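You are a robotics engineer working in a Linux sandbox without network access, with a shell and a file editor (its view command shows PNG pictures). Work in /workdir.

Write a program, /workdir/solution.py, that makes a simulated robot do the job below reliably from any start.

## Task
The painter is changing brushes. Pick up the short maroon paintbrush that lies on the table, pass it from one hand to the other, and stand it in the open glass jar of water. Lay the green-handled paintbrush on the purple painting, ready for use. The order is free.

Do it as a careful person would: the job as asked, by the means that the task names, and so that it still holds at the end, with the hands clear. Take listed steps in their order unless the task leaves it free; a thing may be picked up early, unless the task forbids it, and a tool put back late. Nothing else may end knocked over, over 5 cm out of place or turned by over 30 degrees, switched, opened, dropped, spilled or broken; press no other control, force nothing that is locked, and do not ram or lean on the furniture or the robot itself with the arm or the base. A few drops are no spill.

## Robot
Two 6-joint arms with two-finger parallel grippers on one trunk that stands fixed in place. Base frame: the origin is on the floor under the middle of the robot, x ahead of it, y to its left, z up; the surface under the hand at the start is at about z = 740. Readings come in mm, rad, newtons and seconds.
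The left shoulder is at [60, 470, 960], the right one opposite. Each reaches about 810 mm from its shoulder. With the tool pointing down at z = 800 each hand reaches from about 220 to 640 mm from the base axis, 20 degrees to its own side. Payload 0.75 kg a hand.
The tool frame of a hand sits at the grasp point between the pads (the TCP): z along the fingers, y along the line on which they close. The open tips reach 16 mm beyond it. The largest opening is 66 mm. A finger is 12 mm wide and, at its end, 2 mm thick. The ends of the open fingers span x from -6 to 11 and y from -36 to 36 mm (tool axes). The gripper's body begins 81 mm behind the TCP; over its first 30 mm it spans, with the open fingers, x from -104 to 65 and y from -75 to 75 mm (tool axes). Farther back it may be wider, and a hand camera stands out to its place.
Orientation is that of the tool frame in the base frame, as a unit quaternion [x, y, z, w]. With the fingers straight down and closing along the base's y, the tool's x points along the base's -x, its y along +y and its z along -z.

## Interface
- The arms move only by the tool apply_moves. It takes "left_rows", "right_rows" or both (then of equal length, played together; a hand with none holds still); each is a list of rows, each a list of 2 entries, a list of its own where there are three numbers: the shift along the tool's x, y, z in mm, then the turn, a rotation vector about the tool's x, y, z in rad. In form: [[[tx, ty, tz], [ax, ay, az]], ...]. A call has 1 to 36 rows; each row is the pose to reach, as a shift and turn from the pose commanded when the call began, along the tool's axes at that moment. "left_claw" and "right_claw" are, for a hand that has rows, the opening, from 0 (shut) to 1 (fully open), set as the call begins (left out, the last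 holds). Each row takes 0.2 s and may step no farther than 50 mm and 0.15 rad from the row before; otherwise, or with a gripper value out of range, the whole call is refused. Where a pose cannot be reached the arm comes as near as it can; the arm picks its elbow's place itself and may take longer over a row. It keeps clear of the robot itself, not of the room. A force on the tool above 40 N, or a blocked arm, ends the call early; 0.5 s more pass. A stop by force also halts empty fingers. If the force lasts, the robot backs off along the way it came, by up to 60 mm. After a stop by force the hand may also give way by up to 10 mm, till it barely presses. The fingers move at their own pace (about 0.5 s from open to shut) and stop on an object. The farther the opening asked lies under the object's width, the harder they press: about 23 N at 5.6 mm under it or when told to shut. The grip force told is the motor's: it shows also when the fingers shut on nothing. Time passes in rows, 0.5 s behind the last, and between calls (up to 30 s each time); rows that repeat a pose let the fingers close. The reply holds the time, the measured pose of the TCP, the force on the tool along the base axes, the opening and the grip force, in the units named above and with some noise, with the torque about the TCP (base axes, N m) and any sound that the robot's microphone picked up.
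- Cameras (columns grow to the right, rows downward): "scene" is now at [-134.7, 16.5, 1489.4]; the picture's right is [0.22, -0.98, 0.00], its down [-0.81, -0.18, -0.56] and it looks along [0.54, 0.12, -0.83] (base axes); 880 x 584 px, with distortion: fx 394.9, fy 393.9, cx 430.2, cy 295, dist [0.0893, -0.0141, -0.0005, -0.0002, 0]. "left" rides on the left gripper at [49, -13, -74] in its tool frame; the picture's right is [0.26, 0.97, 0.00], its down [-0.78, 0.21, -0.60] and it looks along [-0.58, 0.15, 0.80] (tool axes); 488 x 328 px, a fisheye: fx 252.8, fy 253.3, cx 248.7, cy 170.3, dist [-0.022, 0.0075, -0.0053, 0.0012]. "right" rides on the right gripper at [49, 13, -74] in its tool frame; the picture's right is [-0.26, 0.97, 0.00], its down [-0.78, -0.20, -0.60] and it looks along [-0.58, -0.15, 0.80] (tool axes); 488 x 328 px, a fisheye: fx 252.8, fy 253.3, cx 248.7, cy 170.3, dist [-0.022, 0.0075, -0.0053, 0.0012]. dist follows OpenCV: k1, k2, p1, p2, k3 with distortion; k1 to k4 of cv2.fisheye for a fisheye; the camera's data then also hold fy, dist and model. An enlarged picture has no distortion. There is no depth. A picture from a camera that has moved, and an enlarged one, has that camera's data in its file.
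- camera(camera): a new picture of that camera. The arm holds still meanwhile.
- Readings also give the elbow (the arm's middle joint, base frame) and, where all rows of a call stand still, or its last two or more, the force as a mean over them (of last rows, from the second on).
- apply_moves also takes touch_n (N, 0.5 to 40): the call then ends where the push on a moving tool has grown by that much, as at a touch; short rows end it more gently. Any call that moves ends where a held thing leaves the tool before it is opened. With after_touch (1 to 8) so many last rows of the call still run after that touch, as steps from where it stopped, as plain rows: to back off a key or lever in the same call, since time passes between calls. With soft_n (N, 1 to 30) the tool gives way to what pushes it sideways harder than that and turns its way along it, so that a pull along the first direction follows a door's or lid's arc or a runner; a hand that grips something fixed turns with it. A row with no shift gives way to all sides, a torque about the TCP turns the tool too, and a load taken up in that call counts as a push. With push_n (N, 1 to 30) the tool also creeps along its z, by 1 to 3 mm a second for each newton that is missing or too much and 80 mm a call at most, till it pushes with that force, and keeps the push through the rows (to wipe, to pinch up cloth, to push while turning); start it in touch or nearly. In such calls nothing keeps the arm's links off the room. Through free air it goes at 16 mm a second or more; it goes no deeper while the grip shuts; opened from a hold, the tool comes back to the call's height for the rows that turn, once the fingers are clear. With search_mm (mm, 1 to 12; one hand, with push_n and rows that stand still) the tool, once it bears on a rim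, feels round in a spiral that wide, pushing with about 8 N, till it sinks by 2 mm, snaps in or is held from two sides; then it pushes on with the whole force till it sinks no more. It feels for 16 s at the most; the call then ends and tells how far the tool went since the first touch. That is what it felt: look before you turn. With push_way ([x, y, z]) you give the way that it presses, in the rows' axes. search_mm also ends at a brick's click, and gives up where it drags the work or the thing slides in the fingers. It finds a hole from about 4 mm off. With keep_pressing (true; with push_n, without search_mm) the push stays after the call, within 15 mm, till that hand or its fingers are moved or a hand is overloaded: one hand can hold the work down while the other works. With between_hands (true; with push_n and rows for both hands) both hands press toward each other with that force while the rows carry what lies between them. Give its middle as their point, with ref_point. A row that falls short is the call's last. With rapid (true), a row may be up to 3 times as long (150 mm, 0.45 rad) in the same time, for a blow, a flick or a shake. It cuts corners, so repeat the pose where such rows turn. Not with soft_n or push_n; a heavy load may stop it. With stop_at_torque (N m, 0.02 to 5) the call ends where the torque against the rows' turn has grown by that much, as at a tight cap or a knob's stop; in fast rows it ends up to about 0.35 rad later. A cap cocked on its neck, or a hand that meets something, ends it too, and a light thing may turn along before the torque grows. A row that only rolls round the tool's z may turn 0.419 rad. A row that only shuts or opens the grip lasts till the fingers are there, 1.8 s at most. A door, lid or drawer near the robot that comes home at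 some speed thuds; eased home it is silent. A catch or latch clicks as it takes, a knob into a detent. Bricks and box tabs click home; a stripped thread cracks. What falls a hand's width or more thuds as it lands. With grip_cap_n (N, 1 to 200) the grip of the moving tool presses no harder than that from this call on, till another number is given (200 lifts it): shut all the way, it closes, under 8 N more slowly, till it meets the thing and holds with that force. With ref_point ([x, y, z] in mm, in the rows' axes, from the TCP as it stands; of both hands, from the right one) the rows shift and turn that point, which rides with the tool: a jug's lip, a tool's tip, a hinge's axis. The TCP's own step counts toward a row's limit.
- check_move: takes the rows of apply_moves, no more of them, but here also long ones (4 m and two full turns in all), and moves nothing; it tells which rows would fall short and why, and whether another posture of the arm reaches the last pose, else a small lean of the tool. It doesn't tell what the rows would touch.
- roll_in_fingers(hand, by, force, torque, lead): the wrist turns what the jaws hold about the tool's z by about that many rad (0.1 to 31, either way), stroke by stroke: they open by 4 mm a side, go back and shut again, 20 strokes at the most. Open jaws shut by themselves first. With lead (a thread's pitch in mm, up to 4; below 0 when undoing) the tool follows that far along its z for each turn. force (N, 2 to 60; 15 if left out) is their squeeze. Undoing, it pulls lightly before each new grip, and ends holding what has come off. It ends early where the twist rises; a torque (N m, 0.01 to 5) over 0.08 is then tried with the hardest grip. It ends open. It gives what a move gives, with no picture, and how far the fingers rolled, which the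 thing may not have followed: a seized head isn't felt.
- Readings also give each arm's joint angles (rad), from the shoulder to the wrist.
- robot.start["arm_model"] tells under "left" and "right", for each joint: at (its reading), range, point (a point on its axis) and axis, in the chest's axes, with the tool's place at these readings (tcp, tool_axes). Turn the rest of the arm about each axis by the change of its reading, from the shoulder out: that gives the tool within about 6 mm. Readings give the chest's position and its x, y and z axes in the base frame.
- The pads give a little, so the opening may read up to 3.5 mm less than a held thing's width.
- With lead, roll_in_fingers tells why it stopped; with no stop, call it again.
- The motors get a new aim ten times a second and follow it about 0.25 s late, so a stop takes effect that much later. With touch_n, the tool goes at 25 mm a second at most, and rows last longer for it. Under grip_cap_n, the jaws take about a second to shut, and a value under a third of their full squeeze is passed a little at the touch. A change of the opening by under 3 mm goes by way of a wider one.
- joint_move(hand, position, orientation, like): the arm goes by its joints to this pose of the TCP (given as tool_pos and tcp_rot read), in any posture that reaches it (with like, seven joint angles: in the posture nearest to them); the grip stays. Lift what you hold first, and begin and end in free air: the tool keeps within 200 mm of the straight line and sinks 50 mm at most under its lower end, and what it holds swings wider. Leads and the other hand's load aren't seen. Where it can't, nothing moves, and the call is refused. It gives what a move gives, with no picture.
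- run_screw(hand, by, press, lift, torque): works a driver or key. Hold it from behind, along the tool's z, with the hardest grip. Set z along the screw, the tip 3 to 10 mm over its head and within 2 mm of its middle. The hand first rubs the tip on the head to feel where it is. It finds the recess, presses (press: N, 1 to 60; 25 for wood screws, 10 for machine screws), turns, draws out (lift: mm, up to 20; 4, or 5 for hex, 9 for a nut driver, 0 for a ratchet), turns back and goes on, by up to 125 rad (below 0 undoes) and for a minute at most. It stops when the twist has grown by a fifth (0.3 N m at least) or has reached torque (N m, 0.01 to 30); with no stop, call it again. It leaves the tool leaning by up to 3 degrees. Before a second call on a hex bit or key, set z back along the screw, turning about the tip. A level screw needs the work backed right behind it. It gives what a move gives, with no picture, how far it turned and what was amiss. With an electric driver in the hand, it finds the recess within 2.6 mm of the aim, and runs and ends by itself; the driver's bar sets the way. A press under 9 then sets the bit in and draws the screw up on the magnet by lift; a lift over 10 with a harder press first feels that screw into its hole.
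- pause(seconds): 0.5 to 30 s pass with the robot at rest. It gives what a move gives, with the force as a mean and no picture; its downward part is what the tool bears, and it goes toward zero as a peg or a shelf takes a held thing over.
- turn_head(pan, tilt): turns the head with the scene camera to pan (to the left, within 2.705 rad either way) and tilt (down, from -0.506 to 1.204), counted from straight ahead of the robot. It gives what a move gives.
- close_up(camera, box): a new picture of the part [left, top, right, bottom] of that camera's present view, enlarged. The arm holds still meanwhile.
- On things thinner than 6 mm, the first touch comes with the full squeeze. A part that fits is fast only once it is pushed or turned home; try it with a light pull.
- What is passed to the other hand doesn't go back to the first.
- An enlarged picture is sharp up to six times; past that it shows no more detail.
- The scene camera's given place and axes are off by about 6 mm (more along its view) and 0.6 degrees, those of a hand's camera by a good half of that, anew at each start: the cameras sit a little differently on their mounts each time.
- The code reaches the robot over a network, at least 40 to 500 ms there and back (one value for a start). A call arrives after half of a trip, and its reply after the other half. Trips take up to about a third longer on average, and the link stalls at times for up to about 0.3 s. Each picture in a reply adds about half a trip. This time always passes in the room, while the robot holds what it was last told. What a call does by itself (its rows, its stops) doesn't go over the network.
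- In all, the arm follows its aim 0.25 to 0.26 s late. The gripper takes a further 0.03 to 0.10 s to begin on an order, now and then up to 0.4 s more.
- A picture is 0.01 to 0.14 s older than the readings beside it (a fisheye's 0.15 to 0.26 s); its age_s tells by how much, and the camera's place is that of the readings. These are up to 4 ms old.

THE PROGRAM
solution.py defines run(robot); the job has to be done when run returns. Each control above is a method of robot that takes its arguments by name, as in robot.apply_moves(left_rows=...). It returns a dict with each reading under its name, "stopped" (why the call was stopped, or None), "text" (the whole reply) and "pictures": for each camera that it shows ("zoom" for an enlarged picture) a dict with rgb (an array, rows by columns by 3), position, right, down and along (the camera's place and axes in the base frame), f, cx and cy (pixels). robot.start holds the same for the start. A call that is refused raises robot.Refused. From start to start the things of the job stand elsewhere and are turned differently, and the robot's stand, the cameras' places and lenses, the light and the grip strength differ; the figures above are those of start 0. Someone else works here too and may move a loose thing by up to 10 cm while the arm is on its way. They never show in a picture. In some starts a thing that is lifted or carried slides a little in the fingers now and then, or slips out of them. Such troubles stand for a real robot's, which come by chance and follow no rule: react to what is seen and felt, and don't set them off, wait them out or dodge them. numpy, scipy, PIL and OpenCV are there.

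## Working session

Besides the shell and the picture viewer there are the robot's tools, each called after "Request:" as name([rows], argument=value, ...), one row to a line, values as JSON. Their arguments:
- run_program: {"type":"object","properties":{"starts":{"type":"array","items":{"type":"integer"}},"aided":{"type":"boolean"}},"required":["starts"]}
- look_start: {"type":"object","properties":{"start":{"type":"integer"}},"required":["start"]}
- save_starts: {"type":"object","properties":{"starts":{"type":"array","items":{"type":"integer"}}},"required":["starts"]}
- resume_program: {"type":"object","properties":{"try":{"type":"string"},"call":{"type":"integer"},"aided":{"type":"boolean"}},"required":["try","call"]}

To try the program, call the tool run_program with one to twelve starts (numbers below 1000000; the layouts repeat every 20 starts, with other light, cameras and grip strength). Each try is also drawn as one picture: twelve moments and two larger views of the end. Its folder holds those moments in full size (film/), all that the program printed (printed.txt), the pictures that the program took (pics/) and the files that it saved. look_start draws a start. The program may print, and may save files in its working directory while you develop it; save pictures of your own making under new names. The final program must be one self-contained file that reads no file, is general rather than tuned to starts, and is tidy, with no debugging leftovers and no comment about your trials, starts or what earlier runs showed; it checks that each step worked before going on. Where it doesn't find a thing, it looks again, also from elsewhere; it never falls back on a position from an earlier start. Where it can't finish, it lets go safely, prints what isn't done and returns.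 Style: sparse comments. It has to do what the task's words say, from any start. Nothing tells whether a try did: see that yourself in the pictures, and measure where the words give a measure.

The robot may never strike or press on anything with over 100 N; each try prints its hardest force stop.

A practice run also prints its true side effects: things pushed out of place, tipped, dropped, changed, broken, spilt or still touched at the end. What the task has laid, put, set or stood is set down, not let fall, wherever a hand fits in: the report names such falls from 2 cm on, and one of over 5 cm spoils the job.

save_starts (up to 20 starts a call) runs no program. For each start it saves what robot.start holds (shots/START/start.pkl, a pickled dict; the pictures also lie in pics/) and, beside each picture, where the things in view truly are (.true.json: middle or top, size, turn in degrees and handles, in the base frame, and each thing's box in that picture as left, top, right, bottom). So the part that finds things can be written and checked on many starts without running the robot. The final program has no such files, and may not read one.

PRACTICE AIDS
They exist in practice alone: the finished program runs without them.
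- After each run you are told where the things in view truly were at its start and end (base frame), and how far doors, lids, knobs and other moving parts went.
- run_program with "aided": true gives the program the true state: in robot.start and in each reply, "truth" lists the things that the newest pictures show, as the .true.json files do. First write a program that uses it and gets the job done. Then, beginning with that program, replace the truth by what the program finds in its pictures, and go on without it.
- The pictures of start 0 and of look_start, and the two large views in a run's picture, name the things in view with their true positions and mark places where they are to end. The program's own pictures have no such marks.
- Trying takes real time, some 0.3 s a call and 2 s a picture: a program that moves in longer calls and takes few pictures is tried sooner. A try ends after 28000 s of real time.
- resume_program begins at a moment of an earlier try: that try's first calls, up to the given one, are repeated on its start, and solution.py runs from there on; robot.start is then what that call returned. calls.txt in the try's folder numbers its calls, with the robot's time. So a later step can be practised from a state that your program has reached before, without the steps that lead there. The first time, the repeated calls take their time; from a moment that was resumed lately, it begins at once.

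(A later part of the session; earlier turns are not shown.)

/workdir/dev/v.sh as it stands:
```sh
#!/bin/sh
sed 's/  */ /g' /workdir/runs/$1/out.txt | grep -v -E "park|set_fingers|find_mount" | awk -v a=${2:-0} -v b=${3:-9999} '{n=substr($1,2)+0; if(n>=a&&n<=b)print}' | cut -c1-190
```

Request:
run_program(starts=[1,2,10,12,14,15,17,7,9,5,8,16], aided=true)

```text
start 1: the program ran to its end; ended at 560 s after 321 calls; force stops 0; side effects: none; picture: runs/012_start1/film.png
truly, at the start (base frame, mm): short maroon paintbrush middle [484.0, -141.0, 744.0], turned -128.0 degrees; brush jar top [344.0, -83.0, 744.0], turned 89.0 degrees; flat paintbrush middle [328.0, 511.0, 747.0], turned 4.0 degrees; painted canvas panel middle [460.0, 230.0, 742.0], turned 180.0 degrees; glass jar middle [344.0, -83.0, 791.0], turned 89.0 degrees; sky blue paint pot middle [490.0, 469.0, 751.0], turned 116.0 degrees; mauve paint pot middle [532.0, 468.0, 751.0], turned 5.0 degrees; black paint pot middle [491.0, 511.0, 751.0], turned 5.0 degrees; pink paint pot middle [574.0, 467.0, 751.0], turned -32.0 degrees; grey paint pot middle [533.0, 510.0, 751.0], turned -32.0 degrees; paint palette middle [596.0, 488.0, 748.0], turned 179.0 degrees; red paint pot middle [575.0, 509.0, 751.0], turned -69.0 degrees; ice blue paint pot middle [616.0, 466.0, 751.0], turned 116.0 degrees; coral paint pot middle [617.0, 508.0, 751.0], turned 5.0 degrees; violet paint pot middle [658.0, 465.0, 751.0], turned 42.0 degrees; cream paint pot middle [659.0, 507.0, 751.0], turned 5.0 degrees
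truly, at the end (base frame, mm): short maroon paintbrush middle [535.0, 83.0, 748.0], turned 3.0 degrees; brush jar top [344.0, -83.0, 744.0], turned 89.0 degrees; flat paintbrush middle [459.0, 244.0, 751.0], turned 44.0 degrees; painted canvas panel middle [461.0, 229.0, 742.0], turned 180.0 degrees; sky blue paint pot middle [490.0, 469.0, 751.0], turned 116.0 degrees; black paint pot middle [491.0, 511.0, 751.0], turned 5.0 degrees; mauve paint pot middle [532.0, 468.0, 751.0], turned 5.0 degrees; grey paint pot middle [533.0, 510.0, 751.0], turned -32.0 degrees; paint rag middle [467.0, 679.0, 749.0], its own corners [[536.0, 772.0, 743.0], [401.0, 778.0, 755.0], [401.0, 583.0, 754.0], [539.0, 584.0, 750.0]], 63% lying open; pink paint pot middle [574.0, 467.0, 751.0], turned -32.0 degrees; red paint pot middle [575.0, 509.0, 751.0], turned -69.0 degrees; paint palette middle [596.0, 488.0, 748.0], turned 179.0 degrees
FAULT 1 giver drop
[110] FAULT drop
[112] Setback: injected: the thing left the tool
[147] Setback: the maroon brush is not under the hand
[181] Setback: the maroon brush is not under the hand
[214] Setback: the maroon brush is not under the hand
[228] Setback: the maroon brush lies out of reach
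[252] Setback: the maroon brush is not under the hand
[306] Setback: the maroon brush is not under the hand
[321] Done: the green brush is lying on the painting.
[321] Not done: the maroon brush was not seen standing in the jar.

start 2: the program ran to its end; ended at 403 s after 281 calls; force stops 0; side effects: none; picture: runs/012_start2/film.png
truly, at the start (base frame, mm): short maroon paintbrush middle [448.0, -269.0, 744.0], turned -136.0 degrees; brush jar top [521.0, -51.0, 744.0], turned -65.0 degrees; flat paintbrush middle [357.0, 589.0, 747.0], turned 69.0 degrees; painted canvas panel middle [560.0, 230.0, 742.0], turned -180.0 degrees; glass jar middle [521.0, -51.0, 791.0], turned -65.0 degrees; sky blue paint pot middle [590.0, 469.0, 751.0], turned 116.0 degrees; black paint pot middle [591.0, 511.0, 751.0], turned 5.0 degrees; mauve paint pot middle [632.0, 468.0, 751.0], turned 5.0 degrees; grey paint pot middle [633.0, 510.0, 751.0], turned -32.0 degrees; pink paint pot middle [674.0, 467.0, 751.0], turned -32.0 degrees; red paint pot middle [675.0, 509.0, 751.0], turned -69.0 degrees; paint palette middle [696.0, 488.0, 748.0], turned 179.0 degrees; ice blue paint pot middle [716.0, 467.0, 751.0], turned 116.0 degrees; coral paint pot middle [717.0, 509.0, 751.0], turned 5.0 degrees; violet paint pot middle [758.0, 466.0, 751.0], turned 42.0 degrees; paint rag middle [567.0, 680.0, 749.0], its own corners [[636.0, 772.0, 743.0], [501.0, 778.0, 755.0], [500.0, 583.0, 754.0], [639.0, 584.0, 750.0]], 63% lying open
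truly, at the end (base frame, mm): short maroon paintbrush middle [540.0, -54.0, 841.0], turned 166.0 degrees; flat paintbrush middle [556.0, 233.0, 751.0], turned 63.0 degrees; painted canvas panel middle [554.0, 233.0, 742.0], turned -180.0 degrees; sky blue paint pot middle [590.0, 469.0, 751.0], turned 116.0 degrees; black paint pot middle [591.0, 511.0, 751.0], turned 5.0 degrees
FAULT 2 giver drop high
[127] FAULT drop
[129] Setback: injected: the thing left the tool
[281] Done: the green brush is lying on the painting.
[281] Done: the maroon brush is standing in the jar.

start 10: the program ran to its end; ended at 460 s after 273 calls; force stops 0; side effects: spare brush was dropped, not set down; flat paintbrush was let fall 15 cm into its place; picture: runs/012_start10/film.png
truly, at the start (base frame, mm): short maroon paintbrush middle [463.0, -203.0, 744.0], turned 151.0 degrees; brush jar top [346.0, -67.0, 744.0], turned -11.0 degrees; flat paintbrush middle [282.0, 503.0, 747.0], turned 96.0 degrees; painted canvas panel middle [510.0, 230.0, 742.0], turned 180.0 degrees; glass jar middle [346.0, -67.0, 791.0], turned -11.0 degrees; sky blue paint pot middle [540.0, 469.0, 751.0], turned 116.0 degrees; mauve paint pot middle [582.0, 468.0, 751.0], turned 5.0 degrees; black paint pot middle [541.0, 511.0, 751.0], turned 5.0 degrees; pink paint pot middle [624.0, 467.0, 751.0], turned -32.0 degrees; grey paint pot middle [583.0, 510.0, 751.0], turned -32.0 degrees; red paint pot middle [625.0, 509.0, 751.0], turned -69.0 degrees; paint palette middle [646.0, 488.0, 748.0], turned 179.0 degrees; ice blue paint pot middle [666.0, 466.0, 751.0], turned 116.0 degrees; coral paint pot middle [667.0, 508.0, 751.0], turned 5.0 degrees; violet paint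 pot middle [708.0, 465.0, 751.0], turned 42.0 degrees; cream paint pot middle [709.0, 507.0, 751.0], turned 5.0 degrees
truly, at the end (base frame, mm): short maroon paintbrush middle [327.0, -62.0, 841.0], turned -12.0 degrees; brush jar top [346.0, -67.0, 744.0], turned -11.0 degrees; flat paintbrush middle [497.0, 224.0, 751.0], turned 92.0 degrees; painted canvas panel middle [509.0, 230.0, 742.0], turned -180.0 degrees; sky blue paint pot middle [540.0, 469.0, 751.0], turned 116.0 degrees; black paint pot middle [541.0, 511.0, 751.0], turned 5.0 degrees; mauve paint pot middle [582.0, 468.0, 751.0], turned 5.0 degrees; grey paint pot middle [583.0, 510.0, 751.0], turned -32.0 degrees
FAULT 10 green drop late
[56] FAULT drop
[58] Setback: injected: the thing left the tool
[273] Done: the green brush is lying on the painting.
[273] Done: the maroon brush is standing in the jar.

start 12: the program ran to its end; ended at 381 s after 212 calls; force stops 0; side effects: none; picture: runs/012_start12/film.png
truly, at the start (base frame, mm): short maroon paintbrush middle [474.0, -141.0, 744.0], turned 162.0 degrees; flat paintbrush middle [315.0, 265.0, 747.0], turned -93.0 degrees; painted canvas panel middle [510.0, 230.0, 742.0], turned 180.0 degrees; glass jar middle [529.0, -43.0, 791.0], turned -75.0 degrees; sky blue paint pot middle [540.0, 469.0, 751.0], turned 116.0 degrees; mauve paint pot middle [582.0, 468.0, 751.0], turned 5.0 degrees; black paint pot middle [541.0, 511.0, 751.0], turned 5.0 degrees
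truly, at the end (base frame, mm): short maroon paintbrush middle [635.0, 26.0, 744.0], turned -16.0 degrees; brush jar top [529.0, -43.0, 744.0], turned -75.0 degrees; flat paintbrush middle [518.0, 223.0, 751.0], turned -89.0 degrees; painted canvas panel middle [514.0, 230.0, 742.0], turned -180.0 degrees; sky blue paint pot middle [540.0, 469.0, 751.0], turned 116.0 degrees; black paint pot middle [541.0, 511.0, 751.0], turned 5.0 degrees; mauve paint pot middle [582.0, 468.0, 751.0], turned 5.0 degrees; grey paint pot middle [583.0, 510.0, 751.0], turned -32.0 degrees
FAULT 12 jar drop
[145] FAULT drop
[147] Setback: injected: the thing left the tool
[174] Setback: the maroon brush is not in its place
[181] Setback: the maroon brush lies out of reach
[188] Setback: the maroon brush lies out of reach
[194] Setback: the maroon brush lies out of reach
[200] Setback: the maroon brush lies out of reach
[206] Setback: the maroon brush lies out of reach
[212] Done: the green brush is lying on the painting.
[212] Not done: the maroon brush was not seen standing in the jar.

start 14: the program ran to its end; ended at 474 s after 261 calls; force stops 0; side effects: none; picture: runs/012_start14/film.png
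truly, at the start (base frame, mm): short maroon paintbrush middle [386.0, -158.0, 744.0], turned -155.0 degrees; brush jar top [348.0, -6.0, 744.0], turned 90.0 degrees; flat paintbrush middle [322.0, 263.0, 747.0], turned -80.0 degrees; painted canvas panel middle [510.0, 230.0, 742.0], turned -180.0 degrees; glass jar middle [348.0, -6.0, 791.0], turned 90.0 degrees; sky blue paint pot middle [540.0, 469.0, 751.0], turned 116.0 degrees; mauve paint pot middle [582.0, 468.0, 751.0], turned 5.0 degrees; black paint pot middle [541.0, 511.0, 751.0], turned 5.0 degrees; pink paint pot middle [624.0, 467.0, 751.0], turned -32.0 degrees; grey paint pot middle [583.0, 510.0, 751.0], turned -32.0 degrees; paint palette middle [646.0, 488.0, 748.0], turned 179.0 degrees; ice blue paint pot middle [666.0, 467.0, 751.0], turned 116.0 degrees; red paint pot middle [625.0, 509.0, 751.0], turned -69.0 degrees; coral paint pot middle [667.0, 509.0, 751.0], turned 5.0 degrees; violet paint pot middle [708.0, 466.0, 751.0], turned 42.0 degrees; cream paint pot middle [709.0, 508.0, 751.0], turned 5.0 degrees
truly, at the end (base frame, mm): short maroon paintbrush middle [348.0, -25.0, 840.0], turned 83.0 degrees; brush jar top [348.0, -6.0, 744.0], turned 90.0 degrees; flat paintbrush middle [508.0, 227.0, 751.0], turned -73.0 degrees; painted canvas panel middle [518.0, 231.0, 742.0], turned -180.0 degrees; sky blue paint pot middle [540.0, 469.0, 751.0], turned 116.0 degrees; black paint pot middle [541.0, 511.0, 751.0], turned 5.0 degrees; mauve paint pot middle [582.0, 468.0, 751.0], turned 5.0 degrees; grey paint pot middle [583.0, 510.0, 751.0], turned -32.0 degrees
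FAULT 14 hide standing
[217] Setback: the maroon brush is not in its place
[224] Setback: the maroon brush lies out of reach
[231] Setback: the maroon brush lies out of reach
[237] Setback: the maroon brush lies out of reach
[243] Setback: the maroon brush lies out of reach
[249] Setback: the maroon brush lies out of reach
[255] Setback: the maroon brush lies out of reach
[261] Done: the green brush is lying on the painting.
[261] Not done: the maroon brush was not seen standing in the jar.

start 15: the program ran to its end; ended at 454 s after 287 calls; force stops 0; side effects: none; picture: runs/012_start15/film.png
truly, at the start (base frame, mm): short maroon paintbrush middle [358.0, -129.0, 744.0], turned -161.0 degrees; brush jar top [520.0, -51.0, 744.0], turned -165.0 degrees; flat paintbrush middle [287.0, 280.0, 747.0], turned -112.0 degrees; painted canvas panel middle [510.0, 230.0, 742.0], turned 180.0 degrees; glass jar middle [520.0, -51.0, 791.0], turned -165.0 degrees; sky blue paint pot middle [540.0, 469.0, 751.0], turned 116.0 degrees; mauve paint pot middle [582.0, 468.0, 751.0], turned 5.0 degrees; black paint pot middle [541.0, 511.0, 751.0], turned 5.0 degrees; pink paint pot middle [624.0, 467.0, 751.0], turned -32.0 degrees; grey paint pot middle [583.0, 510.0, 751.0], turned -32.0 degrees; ice blue paint pot middle [666.0, 466.0, 751.0], turned 116.0 degrees; paint palette middle [646.0, 488.0, 748.0], turned 179.0 degrees; red paint pot middle [625.0, 509.0, 751.0], turned -69.0 degrees; violet paint pot middle [708.0, 465.0, 751.0], turned 42.0 degrees; coral paint pot middle [667.0, 508.0, 751.0], turned 5.0 degrees; lid middle [700.0, -150.0, 747.0], turned 180.0 degrees
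truly, at the end (base frame, mm): short maroon paintbrush middle [503.0, -41.0, 842.0], turned -33.0 degrees; flat paintbrush middle [520.0, 215.0, 751.0], turned -113.0 degrees; painted canvas panel middle [501.0, 228.0, 742.0], turned 179.0 degrees; sky blue paint pot middle [540.0, 469.0, 751.0], turned 116.0 degrees; black paint pot middle [541.0, 511.0, 751.0], turned 5.0 degrees; mauve paint pot middle [582.0, 468.0, 751.0], turned 5.0 degrees; grey paint pot middle [583.0, 510.0, 751.0], turned -32.0 degrees
FAULT 15 taker drop high
[140] FAULT drop
[142] Setback: injected: the thing left the tool
[169] Setback: the maroon brush is not in its place
[287] Done: the green brush is lying on the painting.
[287] Done: the maroon brush is standing in the jar.

start 17: the program ran to its end; ended at 431 s after 236 calls; force stops 0; side effects: none; picture: runs/012_start17/film.png
truly, at the start (base frame, mm): short maroon paintbrush middle [310.0, -122.0, 744.0], turned 147.0 degrees; brush jar top [463.0, -41.0, 744.0], turned -93.0 degrees; flat paintbrush middle [256.0, 373.0, 747.0], turned 105.0 degrees; painted canvas panel middle [460.0, 230.0, 742.0], turned 180.0 degrees; glass jar middle [463.0, -41.0, 791.0], turned -93.0 degrees; sky blue paint pot middle [490.0, 469.0, 751.0], turned 116.0 degrees; mauve paint pot middle [532.0, 468.0, 751.0], turned 5.0 degrees; black paint pot middle [491.0, 511.0, 751.0], turned 5.0 degrees; pink paint pot middle [574.0, 467.0, 751.0], turned -32.0 degrees; grey paint pot middle [533.0, 510.0, 751.0], turned -32.0 degrees; paint palette middle [596.0, 488.0, 748.0], turned 179.0 degrees; red paint pot middle [575.0, 509.0, 751.0], turned -69.0 degrees; ice blue paint pot middle [616.0, 466.0,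 751.0], turned 116.0 degrees; coral paint pot middle [617.0, 508.0, 751.0], turned 5.0 degrees; violet paint pot middle [658.0, 465.0, 751.0], turned 42.0 degrees; cream paint pot middle [659.0, 507.0, 751.0], turned 5.0 degrees
truly, at the end (base frame, mm): short maroon paintbrush middle [481.0, -48.0, 842.0], turned 156.0 degrees; brush jar top [463.0, -41.0, 744.0], turned -93.0 degrees; flat paintbrush middle [473.0, 243.0, 751.0], turned 109.0 degrees; painted canvas panel middle [460.0, 230.0, 742.0], turned 180.0 degrees; sky blue paint pot middle [490.0, 469.0, 751.0], turned 116.0 degrees; black paint pot middle [491.0, 511.0, 751.0], turned 5.0 degrees; mauve paint pot middle [532.0, 468.0, 751.0], turned 5.0 degrees; grey paint pot middle [533.0, 510.0, 751.0], turned -32.0 degrees; paint rag middle [467.0, 679.0, 749.0], its own corners [[536.0, 772.0, 743.0], [401.0, 778.0, 755.0], [401.0, 583.0, 754.0], [539.0, 584.0, 750.0]], 63% lying open; pink paint pot middle [574.0, 467.0, 751.0], turned -32.0 degrees; red paint pot middle [575.0, 509.0, 751.0], turned -69.0 degrees; paint palette middle [596.0, 488.0, 748.0], turned 179.0 degrees
FAULT 17 hide painting
[236] Done: the green brush is lying on the painting.
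[236] Done: the maroon brush is standing in the jar.

start 7: the program ran to its end; ended at 451 s after 292 calls; force stops 0; side effects: none; picture: runs/012_start7/film.png
truly, at the start (base frame, mm): short maroon paintbrush middle [311.0, -128.0, 744.0], turned -147.0 degrees; brush jar top [557.0, -21.0, 744.0], turned 25.0 degrees; flat paintbrush middle [287.0, 146.0, 747.0], turned -115.0 degrees; painted canvas panel middle [510.0, 230.0, 742.0], turned 180.0 degrees; glass jar middle [557.0, -21.0, 791.0], turned 25.0 degrees; lid middle [700.0, -150.0, 747.0], turned 180.0 degrees; sky blue paint pot middle [540.0, 469.0, 751.0], turned 116.0 degrees; mauve paint pot middle [582.0, 468.0, 751.0], turned 5.0 degrees; black paint pot middle [541.0, 511.0, 751.0], turned 5.0 degrees
truly, at the end (base frame, mm): short maroon paintbrush middle [537.0, -20.0, 841.0], turned 3.0 degrees; brush jar top [557.0, -21.0, 744.0], turned 25.0 degrees; flat paintbrush middle [524.0, 223.0, 751.0], turned -119.0 degrees; painted canvas panel middle [510.0, 230.0, 742.0], turned -180.0 degrees; sky blue paint pot middle [540.0, 469.0, 751.0], turned 116.0 degrees; black paint pot middle [541.0, 511.0, 751.0], turned 5.0 degrees; mauve paint pot middle [582.0, 468.0, 751.0], turned 5.0 degrees; grey paint pot middle [583.0, 510.0, 751.0], turned -32.0 degrees
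FAULT 7 makeshift
[143] Setback: the grip left no room for the other hand, so the brush was laid down anew
[292] Done: the green brush is lying on the painting.
[292] Done: the maroon brush is standing in the jar.

start 9: the program ran to its end; ended at 896 s after 543 calls; force stops 0; side effects: none; picture: runs/012_start9/film.png
truly, at the start (base frame, mm): short maroon paintbrush middle [496.0, -154.0, 744.0], turned -162.0 degrees; brush jar top [364.0, -11.0, 744.0], turned -124.0 degrees; flat paintbrush middle [309.0, 341.0, 747.0], turned -90.0 degrees; painted canvas panel middle [510.0, 230.0, 742.0], turned -180.0 degrees; glass jar middle [364.0, -11.0, 791.0], turned -124.0 degrees; sky blue paint pot middle [540.0, 469.0, 751.0], turned 116.0 degrees; mauve paint pot middle [582.0, 468.0, 751.0], turned 5.0 degrees; black paint pot middle [541.0, 511.0, 751.0], turned 5.0 degrees; pink paint pot middle [624.0, 467.0, 751.0], turned -32.0 degrees; grey paint pot middle [583.0, 510.0, 751.0], turned -32.0 degrees; paint palette middle [646.0, 488.0, 748.0], turned 179.0 degrees; red paint pot middle [625.0, 509.0, 751.0], turned -69.0 degrees; ice blue paint pot middle [666.0, 467.0, 751.0], turned 116.0 degrees; coral paint pot middle [667.0, 509.0, 751.0], turned 5.0 degrees; violet paint pot middle [708.0, 466.0, 751.0], turned 42.0 degrees; cream paint pot middle [709.0, 508.0, 751.0], turned 5.0 degrees
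truly, at the end (base frame, mm): short maroon paintbrush middle [423.0, -119.0, 744.0], turned -123.0 degrees; brush jar top [364.0, -11.0, 744.0], turned -124.0 degrees; flat paintbrush middle [518.0, 237.0, 751.0], turned -94.0 degrees; painted canvas panel middle [508.0, 231.0, 742.0], turned -180.0 degrees; sky blue paint pot middle [540.0, 469.0, 751.0], turned 116.0 degrees; black paint pot middle [541.0, 511.0, 751.0], turned 5.0 degrees; mauve paint pot middle [582.0, 468.0, 751.0], turned 5.0 degrees; grey paint pot middle [583.0, 510.0, 751.0], turned -32.0 degrees
FAULT 9 right stands
[132] Setback: the maroon brush lay awkwardly and was laid down anew
[200] Setback: the maroon brush lay awkwardly and was laid down anew
[266] Setback: the maroon brush lay awkwardly and was laid down anew
[334] Setback: the maroon brush lay awkwardly and was laid down anew
[401] Setback: the maroon brush lay awkwardly and was laid down anew
[466] Setback: the maroon brush lay awkwardly and was laid down anew
[529] Setback: the maroon brush lay awkwardly and was laid down anew
[543] Done: the green brush is lying on the painting.
[543] Not done: the maroon brush was not seen standing in the jar.

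start 5: the program ran to its end; ended at 366 s after 251 calls; force stops 0; side effects: none; picture: runs/012_start5/film.png
truly, at the start (base frame, mm): short maroon paintbrush middle [539.0, -219.0, 744.0], turned -139.0 degrees; brush jar top [475.0, -25.0, 744.0], turned 128.0 degrees; flat paintbrush middle [360.0, 457.0, 747.0], turned -14.0 degrees; painted canvas panel middle [510.0, 230.0, 742.0], turned 180.0 degrees; glass jar middle [475.0, -25.0, 791.0], turned 128.0 degrees; sky blue paint pot middle [540.0, 469.0, 751.0], turned 116.0 degrees; mauve paint pot middle [582.0, 468.0, 751.0], turned 5.0 degrees
truly, at the end (base frame, mm): short maroon paintbrush middle [456.0, -20.0, 842.0], turned -10.0 degrees; brush jar top [475.0, -25.0, 744.0], turned 128.0 degrees; flat paintbrush middle [514.0, 214.0, 751.0], turned -41.0 degrees; painted canvas panel middle [509.0, 228.0, 742.0], turned 180.0 degrees; sky blue paint pot middle [540.0, 469.0, 751.0], turned 116.0 degrees; black paint pot middle [541.0, 511.0, 751.0], turned 5.0 degrees; mauve paint pot middle [582.0, 468.0, 751.0], turned 5.0 degrees; grey paint pot middle [583.0, 510.0, 751.0], turned -32.0 degrees
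FAULT 5 taker drop
[141] FAULT drop
[143] Setback: injected: the thing left the tool
[251] Done: the green brush is lying on the painting.
[251] Done: the maroon brush is standing in the jar.

start 8: the program ran to its end; ended at 593 s after 343 calls; force stops 0; side effects: task brush was dropped, not set down; picture: runs/012_start8/film.png
truly, at the start (base frame, mm): short maroon paintbrush middle [659.0, -322.0, 744.0], turned -77.0 degrees; flat paintbrush middle [365.0, 238.0, 747.0], turned -81.0 degrees; painted canvas panel middle [610.0, 230.0, 742.0], turned -180.0 degrees; glass jar middle [476.0, -8.0, 791.0], turned -141.0 degrees
truly, at the end (base frame, mm): short maroon paintbrush middle [751.0, -89.0, 744.0], turned 104.0 degrees; brush jar top [476.0, -8.0, 744.0], turned -141.0 degrees; flat paintbrush middle [618.0, 233.0, 751.0], turned -109.0 degrees; painted canvas panel middle [600.0, 234.0, 742.0], turned 180.0 degrees
FAULT 8 taker drop high
[168] FAULT drop
[170] Setback: injected: the thing left the tool
[195] Setback: the maroon brush is not in its place
[240] Setback: the fingers closed to 0.0 mm, which is not the maroon brush
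[300] Setback: the left arm was stopped: stopped in row 26 (left hand): the held thing left the tool; the commanded pose is now the measured one
[325] Setback: the maroon brush is not in its place
[331] Setback: the maroon brush lies out of reach
[337] Setback: the maroon brush lies out of reach
[343] Done: the green brush is lying on the painting.
[343] Not done: the maroon brush was not seen standing in the jar.

start 16: the program ran to its end; ended at 499 s after 251 calls; force stops 0; side effects: none; picture: runs/012_start16/film.png
truly, at the start (base frame, mm): short maroon paintbrush middle [449.0, -168.0, 744.0], turned -10.0 degrees; brush jar top [349.0, -68.0, 744.0], turned 130.0 degrees; flat paintbrush middle [230.0, 290.0, 747.0], turned -70.0 degrees; painted canvas panel middle [460.0, 280.0, 742.0], turned 180.0 degrees; glass jar middle [349.0, -68.0, 791.0], turned 130.0 degrees; sky blue paint pot middle [490.0, 519.0, 751.0], turned 116.0 degrees; mauve paint pot middle [532.0, 518.0, 751.0], turned 5.0 degrees; pink paint pot middle [574.0, 517.0, 751.0], turned -32.0 degrees; black paint pot middle [491.0, 561.0, 751.0], turned 5.0 degrees; grey paint pot middle [533.0, 560.0, 751.0], turned -32.0 degrees; ice blue paint pot middle [616.0, 516.0, 751.0], turned 116.0 degrees; paint palette middle [596.0, 538.0, 748.0], turned 179.0 degrees; red paint pot middle [575.0, 559.0, 751.0], turned -69.0 degrees; lid middle [650.0, -100.0, 747.0], turned 180.0 degrees; violet paint pot middle [658.0, 515.0, 751.0], turned 42.0 degrees; coral paint pot middle [617.0, 558.0, 751.0], turned 5.0 degrees
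truly, at the end (base frame, mm): short maroon paintbrush middle [339.0, -52.0, 841.0], turned -53.0 degrees; brush jar top [349.0, -68.0, 744.0], turned 130.0 degrees; flat paintbrush middle [470.0, 290.0, 751.0], turned -72.0 degrees; painted canvas panel middle [460.0, 283.0, 742.0], turned 179.0 degrees; sky blue paint pot middle [490.0, 519.0, 751.0], turned 116.0 degrees; black paint pot middle [491.0, 561.0, 751.0], turned 5.0 degrees; mauve paint pot middle [532.0, 518.0, 751.0], turned 5.0 degrees; grey paint pot middle [533.0, 560.0, 751.0], turned -32.0 degrees; pink paint pot middle [574.0, 517.0, 751.0], turned -32.0 degrees; red paint pot middle [575.0, 559.0, 751.0], turned -69.0 degrees
FAULT 16 giver drop
[111] FAULT drop
[113] Setback: injected: the thing left the tool
[251] Done: the green brush is lying on the painting.
[251] Done: the maroon brush is standing in the jar.
```

```bash
cd /workdir; dev/v.sh 012_start1 128 147 | grep -E "lying|sight"; dev/v.sh 012_start14 200 224 | awk '!/sight_brush/ || NR%6==0'; dev/v.sh 012_start12 175 181;  dev/v.sh 012_start8 200 300 | grep -v find_jar
```

```text
[128 196s] find_lying g -> (0.98 B([372.2 175.9 747. ],[71.2 70.2 0. ])) 1.3s
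[128 196s] find_lying m -> (0.44 B([587.9 101.7 744.6],[-99.8 -5.6 -0.1])) 4.6s
[132 214s] find_lying pic23 m -> (0.64 B([435.4 78.6 748.3],[99.9 4.5 -0.5])) 1.7s
[138 224s] find_lying pic25 m -> (0.66 B([434.9 78.4 747.4],[99.9 5. -0.7])) 2.0s
[147 238s] sight_brush pic26 m -> (0.00 None None) 0.0s
[205 314s] find_jar -> (0.42 [339. -15. 842.]) 4.3s
[205 314s] > Job.green_lies_on_painting
[205 314s] find_painting -> (0.73 P([508. 216. 744.],[ 0. 100. 0.])) 0.3s
[205 314s] find_lying g -> (0.71 B([466.7 330.2 747. ],[ 29.2 -95.6 0. ])) 7.9s
[205 314s] Job.green_lies_on_painting -> True 8.2s
[205 314s] > Job.maroon_stands_in_jar
[206 314s] plan_viewpoint -> ([ 339. -151.5 1035. ] [ 339. -221.5 1035. ] x[ -0. -91.3 -40.8]z[ 0. 40.8 -91.3]) 0.2s
[217 347s] find_jar pic37 -> (0.23 [353. 5. 850.]) 0.2s
[217 347s] Job.maroon_stands_in_jar -> False 0.8s
[217 347s] PRINT Setback: the maroon brush is not in its place
[217 347s] > Job.recover
[220 351s] > Job.survey
[224 352s] find_jar -> (0.42 [339. -15. 842.]) 4.6s
[224 352s] > Job.green_lies_on_painting
[224 352s] find_painting -> (0.73 P([508. 216. 744.],[ 0. 100. 0.])) 0.4s
[224 352s] find_lying g -> (0.71 B([466.6 331.7 747. ],[ 29. -95.7 0. ])) 7.3s
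[224 352s] Job.green_lies_on_painting -> True 7.7s
[224 352s] > Job.fetch m
[224 352s] find_lying m -> (0.44 B([501.7 -87.6 744.5],[-89. 45.6 0. ])) 3.7s
[224 352s] plan_grasps m -> () 0.0s
[224 352s] plan_grasps m -> () 0.1s
[224 352s] PRINT Setback: the maroon brush lies out of reach
[224 352s] > Job.recover
[177 289s] > Job.survey
[181 290s] find_jar -> (0.50 [542. -50. 842.]) 4.6s
[181 290s] > Job.green_lies_on_painting
[181 290s] find_painting -> (0.74 P([520. 222. 744.],[-5.2 99.9 0. ])) 0.4s
[181 290s] find_lying g -> (0.71 B([526.3 339.3 747. ],[ 2.6 -100. 0. ])) 8.9s
[181 290s] Job.green_lies_on_painting -> True 9.3s
[181 290s] > Job.fetch m
[181 290s] find_lying m -> (0.95 B([547. 46.7 744.4],[ 96.5 -26.1 0. ])) 1.6s
[181 290s] plan_grasps m -> () 0.0s
[181 290s] plan_grasps m -> () 0.1s
[181 290s] PRINT Setback: the maroon brush lies out of reach
[181 290s] > Job.recover
[202 320s] > Job.green_lies_on_painting
[202 320s] find_painting -> (0.81 P([610. 240. 744.],[-5.2 99.9 0. ])) 0.4s
[202 320s] find_lying g -> (0.73 B([668.6 354.2 747. ],[-30.8 -95.1 0. ])) 9.3s
[202 320s] Job.green_lies_on_painting -> True 9.7s
[202 320s] > Job.fetch m
[202 320s] find_lying m -> (0.67 B([ 267.7 -110.7 744.5],[99.3 12.1 0. ])) 4.7s
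[202 320s] plan_grasps m -> ((1.42 ([336.6 -97.5 755. ] x[99.3 12.1 -0. ]z[ 4.9 -40.4 -91.4]))) 0.0s
[202 320s] plan_grasps m -> ((1.42 ([336.6 -97.5 755. ] x[99.3 12.1 -0. ]z[ 4.9 -40.4 -91.4]))) 0.0s
[205 350s] Arm.travel left at [364.8 -14. 893.6] lag [ -0.9 2.6 -13.4] w 65.9 F [ 7.4 -13.3 4.5] q [-0. 1.6 2. ] 
[207 350s] find_lying pic37 m -> (0.83 B([ 248.4 -118.4 741.9],[98.8 15.6 0.8])) 0.8s
[207 350s] plan_grasps m -> ((1.66 ([ 328.6 -101. 753. ] x[98.8 15.6 0. ]z[ 6.4 -40.2 -91.4]))) 0.0s
[215 363s] Arm.steer left at [ 329. -102.5 778.2] lag [-2.3 3.5 -8.4] w 40.0 F [-10.1 19.3 4. ] q [-0.2 0.8 2. ] 
[216 363s] sight_brush pic38 m -> (0.60 B([ 248.8 -115.1 745. ],[98.4 17.7 -0.9]) S(161,[])) 0.1s
[222 370s] Arm.steer left at [327.7 -93.4 772.3] lag [ -5.8 8.4 -29.5] w 40.0 F [-1.1 0.8 -5.1] q [-0.2 0.8 2. ] 
[223 370s] sight_brush pic39 m -> (0.58 B([ 250. -115.6 745.6],[98.3 18.1 -1.2]) S(158,[])) 0.1s
[237 386s] Arm.feel_down left at [ 333.5 -101.3 766.5] lag [-2.2 3.2 -9.8] w 27.2 F [-2.5 4.2 4.9] q [-0.2 0.8 2. ] True 
[240 391s] PRINT Setback: the fingers closed to 0.0 mm, which is not the maroon brush
[240 391s] > Job.recover
[251 412s] > Job.survey
[255 414s] > Job.green_lies_on_painting
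[255 414s] find_painting -> (0.81 P([610. 240. 744.],[-5.2 99.9 0. ])) 0.3s
[255 414s] find_lying g -> (0.71 B([668.7 354.6 747. ],[-30.8 -95.1 0. ])) 8.1s
[255 414s] Job.green_lies_on_painting -> True 8.4s
[255 414s] > Job.fetch m
[255 414s] find_lying m -> (0.56 B([ 274.7 -141. 744.5],[96.3 26.8 0. ])) 3.9s
[255 414s] plan_grasps m -> ((1.83 ([ 340.5 -116.4 754.3] x[96.3 26.8 0. ]z[ 14.2 -51. -84.8]))) 0.0s
[255 414s] plan_grasps m -> ((1.83 ([ 340.5 -116.4 754.3] x[96.3 26.8 0. ]z[ 14.2 -51. -84.8]))) 0.0s
[258 441s] Arm.travel left at [361.9 -14.9 895.1] lag [ -1.5 1.8 -11.9] w 65.9 F [-2.2 3.5 0.8] q [0. 1.6 1.9] 
[260 441s] find_lying pic44 m -> (0.85 B([ 254.4 -144.9 751.2],[95.9 27.9 -5.6])) 0.8s
[260 441s] plan_grasps m -> ((2.18 ([ 331.7 -117.5 757.1] x[96. 28. 0.]z[ 11.4 -39. -91.4]))) 0.0s
[268 454s] Arm.steer left at [ 332.9 -119.3 781.6] lag [-0.1 3.8 -9.7] w 40.0 F [-10.4 22.9 3.2] q [-0.1 0.8 1.8] 
[269 454s] sight_brush pic45 m -> (0.60 B([ 264.7 -141.1 749.6],[95. 30.8 -4.5]) S(160,[])) 0.1s
[273 459s] Arm.steer left at [ 341. -111. 778.9] lag [ -4.3 5.6 -21.7] w 40.0 F [-6.5 11.9 -1.6] q [-0.1 0.9 1.8] 
[274 459s] sight_brush pic46 m -> (0.66 B([ 266.1 -140.6 751.7],[95. 30.6 -5.4]) S(176,[])) 0.1s
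[288 474s] Arm.feel_down left at [ 345. -113.6 765.4] lag [-1.9 3. -9.7] w 27.2 F [ 3.7 -8.3 4.8] q [-0.1 0.8 1.8] True 
[295 485s] Arm.steer left at [ 347.7 -116.6 805.6] lag [ -2.5 7.8 -32.3] w 6.1 F [-1.3 2.9 -5.6] q [-0.1 1. 1.8] 
[296 485s] sight_brush pic47 m -> (0.17 B([ 272.6 -148.9 803.2],[93.5 34.7 -7. ]) S(110,[])) 0.1s
[296 485s] Arm.check_hold left at [ 347.7 -116.6 805.6] lag [ -2.5 7.8 -32.3] w 6.1 F [-1.3 2.9 -5.6] q [-0.1 1. 1.8] B([-81.9 1.9 7.3],[99.8 -2.3 5.1])
[296 485s] > Job.stand_in_jar left
[297 485s] plan_lean -> 0.00 0.0s
[300 496s] TEXT apply_moves ['heard: thud', 'stopped in row 26 (left hand): the held thing left the tool; the commanded pose is now the measured one']
[300 496s] PRINT Setback: the left arm was stopped: stopped in row 26 (left hand): the held thing left the tool; the commanded pose is now the measured one
[300 496s] > Job.recover
```

```bash
cd /workdir; ls; ls dev; wc -l dev/*.py; cat dev/build.sh; cat dev/a_base.py
```

```text
dev
pics
runs
shots
solution.py
start0
a_base.py
aided_job.py
b_arm.py
build.sh
c_see.py
d_plan.py
e_job.py
ed.py
lib.py
mont.py
p.py
tools.py
v.sh
y_fault.py
y_table.py
z_log.py
  225 dev/a_base.py
  134 dev/aided_job.py
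  207 dev/b_arm.py
  256 dev/c_see.py
  181 dev/d_plan.py
  388 dev/e_job.py
    7 dev/ed.py
   38 dev/lib.py
   15 dev/mont.py
    9 dev/p.py
   19 dev/tools.py
   62 dev/y_fault.py
    1 dev/y_table.py
   61 dev/z_log.py
 1603 total
#!/bin/sh
cd /workdir/dev; cat a_base.py c_see.py b_arm.py d_plan.py e_job.py "$@" > ../solution.py; python3 -m py_compile ../solution.py; rm -rf ../__pycache__
"""Stand the maroon brush in the jar, by way of a hand-over, and lay the green brush on the painting."""
import itertools
from collections import namedtuple
from contextlib import suppress

import cv2
import numpy as np
from scipy.optimize import least_squares
from scipy.spatial import cKDTree
from scipy.spatial.transform import Rotation

EX, EY, EZ = np.eye(3)
TABLE_Z = 740.0
TABLE_MIDDLE, TABLE_HALF = np.array([490.0, 0.0, TABLE_Z]), (360, 750)
FINGER_TIP = 16.0
MAX_OPENING = 66.0
TRAVEL_Z = 1010.0
PLATE_X, PLATE_Z = 180.0, 833.0

JAR_RADIUS, RIM_RADIUS = 36.0, 26.3
RIM_Z, JAR_FLOOR_Z = TABLE_Z + 102, TABLE_Z + 4
PAINTING_SIZE = np.array([349.0, 283.0])
PAINTING_Z = TABLE_Z + 4

# Places along a brush count from the butt of its handle.
Kind = namedtuple("Kind", "name length handle thickness belly dark hue")
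MAROON = Kind("maroon brush", 200.0, 154.0, 9.0, 128.0, dark=1, hue=0)
GREEN = Kind("green brush", 240.0, 173.0, 14.0, 135.0, dark=0, hue=1)
HANDLE_PROFILE = (0, 0.33, 0.65, 0.76, 0.84, 1), (0.44, 0.66, 0.885, 0.94, 0.93, 0.77)
TAKE_AT, TAKE_DEPTH, TAKE_SLANT, TAKE_OPENING = 52.0, 4.0, 0.42, 50.0
CARRY_HEIGHT = 35.0
BRUSH_SEEN, JAR_SEEN, PAINTING_SEEN = 0.25, 0.24, 0.35
PATIENCE = 7

Brush = namedtuple("Brush", "butt way")
Painting = namedtuple("Painting", "centre axes")


class Setback(Exception):
    """A step did not work; the message says what was seen or felt."""


def unit(v):
    v = np.asarray(v, float)
    return v / np.linalg.norm(v, axis=-1, keepdims=True)


def turn(axis, angle):
    return Rotation.from_rotvec(np.asarray(axis, float) * angle).as_matrix()


def turn_vector(matrix):
    return Rotation.from_matrix(matrix).as_rotvec()


def across(v, axis):
    return v - np.multiply.outer(v @ axis, axis)


def level(v):
    return across(np.asarray(v, float), EZ)


def length(v):
    return np.linalg.norm(v, axis=-1)


def frame(x, z):
    z = unit(z)
    x = unit(across(np.asarray(x, float), z))
    return np.column_stack([x, np.cross(z, x), z])


def placed(points, pose):
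    return points @ pose[1].T + pose[0]


def point_on(brush, distance):
    return brush.butt + np.multiply.outer(distance, brush.way)


def off_line(point, brush):
    return length(across(point - brush.butt, brush.way))


def into_hand(brush, pose):
    return Brush(pose[1].T @ (brush.butt - pose[0]), pose[1].T @ brush.way)


def from_hand(held, pose):
    return Brush(pose[0] + pose[1] @ held.butt, pose[1] @ held.way)


def box_points(xs, ys, zs, spacing=13):
    ticks = [np.linspace(a, b, int(np.ceil(abs(b - a) / spacing)) + 1) for a, b in (xs, ys, zs)]
    return np.array(list(itertools.product(*ticks)))


class View:
    """A picture with its camera model."""

    def __init__(self, picture):
        self.rgb = np.ascontiguousarray(picture["rgb"], np.uint8)
        self.size = np.array(self.rgb.shape[1::-1])
        self.origin = np.array(picture["position"], float)
        self.axes = np.array([picture["right"], picture["down"], picture["along"]], float)
        self.focal = np.array([picture["f"], picture.get("fy", picture["f"])], float)
        self.centre = np.array([picture["cx"], picture["cy"]], float)
        self.dist = picture.get("dist")
        self.fisheye = picture.get("model") == "fisheye"
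        colours = self.rgb[::4, ::4].reshape(-1, 3)
        order = np.argsort(colours.min(1))
        self.white = np.median(colours[order[int(0.8 * len(order)):int(0.95 * len(order))]], 0).astype(np.float32) + 1

    def project(self, points):
        local = (np.asarray(points, float) - self.origin) @ self.axes.T
        xy = local[..., :2] / np.maximum(local[..., 2:], 1e-3)
        r2 = (xy * xy).sum(-1, keepdims=True)
        if self.fisheye:
            r = np.sqrt(r2) + 1e-9
            angle = np.arctan(r)
            xy = xy / r * angle * np.polyval([*self.dist[3::-1], 1], angle * angle)
        elif self.dist is not None:
            k1, k2, p1, p2, k3 = self.dist
            r2 = np.minimum(r2, 4)
            tangent = np.array([p2, p1])
            xy = xy * (np.polyval([k3, k2, k1, 1], r2) + 2 * (np.clip(xy, -2, 2) @ tangent)[..., None]) + r2 * tangent
        return xy * self.focal + self.centre

    def box(self, points, margin):
        pixels = self.project(points)
        first = np.clip(pixels.min(0) - margin, 0, self.size - 40)
        return [int(edge) for edge in (*first, *np.clip(pixels.max(0) + margin, first + 40, self.size))]

    def sample(self, points):
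        """Colours at a grid of points in space, and which of them lie in the picture."""
        pixels = np.clip(self.project(points), -9, 9999).astype(np.float32)
        colours = cv2.remap(self.rgb, pixels, None, cv2.INTER_LINEAR, borderMode=cv2.BORDER_REPLICATE)
        return colours.astype(np.float32), ((pixels >= 0) & (pixels <= self.size - 1)).all(-1)


class Mosaic:
    """A wide picture, overlaid with enlarged parts of it."""

    def __init__(self, wide, parts):
        self.wide, self.parts, self.origin, self.white = wide, parts, wide.origin, wide.white

    def sample(self, points):
        colours, seen = self.wide.sample(points)
        for part in self.parts:
            sharp, inside = part.sample(points)
            colours[inside] = sharp[inside] * self.white / part.white
        return colours, seen


class Linkage:
    """Closed-form kinematics; angles are waist, shoulder, elbow, forearm roll, wrist and tool roll."""

    JOINTS = [0, 1, 3, 4, 5, 6]

    def __init__(self, model, chest):
        points = np.array(model["point"], float)
        upper, fore = points[3] - points[1], points[5] - points[3]
        mirror = np.sign(model["axis"][0][2])
        self.signs = np.array([mirror, 1, 1, mirror, 1, mirror])
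        self.shoulder = points[1] + np.round(chest)
        self.upper, self.fore, self.hand = length(upper), length(fore), length(model["tcp"] - points[5])
        self.crook = model["at"][3] - np.arccos(unit(upper) @ unit(fore))
        self.low, self.high = np.array(model["range"], float)[self.JOINTS].T

    def from_reading(self, angles):
        return np.array(angles)[self.JOINTS] * self.signs

    def to_reading(self, q):
        return np.insert(q * self.signs, 2, 0.0).tolist()

    def forward(self, q):
        waist = turn(EZ, q[0])
        forearm = waist @ turn(EY, q[1] + q[2])
        rotation = forearm @ turn(EZ, q[3]) @ turn(EY, q[4]) @ turn(EZ, q[5])
        elbow = self.shoulder + self.upper * (waist @ turn(EY, q[1] + self.crook))[:, 2]
        return elbow + self.fore * forearm[:, 2] + self.hand * rotation[:, 2], rotation

    def slack(self, position, rotation):
        """How far the arm is from being fully stretched at this pose."""
        return self.upper + self.fore - length(position - rotation[:, 2] * self.hand - self.shoulder)

    def postures(self, position, rotation, margin=0.06):
        if self.slack(position, rotation) < 2:
            return []
        wrist = position - rotation[:, 2] * self.hand - self.shoulder
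        waist = np.arctan2(wrist[1], wrist[0])
        bend = np.arccos(max((wrist @ wrist - self.upper ** 2 - self.fore ** 2) / (2 * self.upper * self.fore), -1))
        rise = np.arctan2(length(wrist[:2]), wrist[2]) - np.arctan2(self.fore * np.sin(bend),
                                                                  self.upper + self.fore * np.cos(bend))
        m = (turn(EZ, waist) @ turn(EY, rise + bend)).T @ rotation
        rolls = [0.0] if length(m[:2, 2]) < 1e-3 else np.arctan2(m[1, 2], m[0, 2]) + np.array([0, np.pi])
        found = []
        for roll in rolls:
            roll = (roll + np.pi) % (2 * np.pi) - np.pi
            rest = turn(EZ, -roll) @ m
            q = np.array([waist, rise - self.crook, bend + self.crook, roll,
                          np.arctan2(rest[0, 2], rest[2, 2]), np.arctan2(rest[1, 0], rest[1, 1])])
            if (q > self.low + margin).all() and (q < self.high - margin).all():
                found.append(q)
        return sorted(found, key=lambda q: abs(q[3]))

    def shifted(self, q, place):
        """The posture with the same wrist angles that brings the tool nearest to a place."""
        def miss(change):
            return np.r_[self.forward(q + np.pad(change, (0, 3)))[0] - place, 60 * change]

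        straightest = min(self.crook + 0.25 - q[2], -1e-3)
        return q + np.pad(least_squares(miss, np.full(3, 0.01), bounds=([-1, -1, straightest], 1), ftol=1e-3).x, (0, 3))

    def route(self, start, end):
        first, last = self.forward(start)[0], self.forward(end)[0]
        count = int(max(length(last - first) / 35, length((end - start)[3:]) / 0.12)) + 2
        return [self.forward(self.shifted(start + (end - start) * t, first + (last - first) * t))
                for t in np.arange(1, count) / count]

    def radial(self, position, pitch, roll=0.0):
        """The tool in the arm's own plane, which lets the wrist pass through straight without spinning."""
        way = position - self.shoulder
        return turn(EZ, np.arctan2(way[1], way[0])) @ turn(EY, np.pi / 2 + pitch) @ turn(EZ, roll)
```

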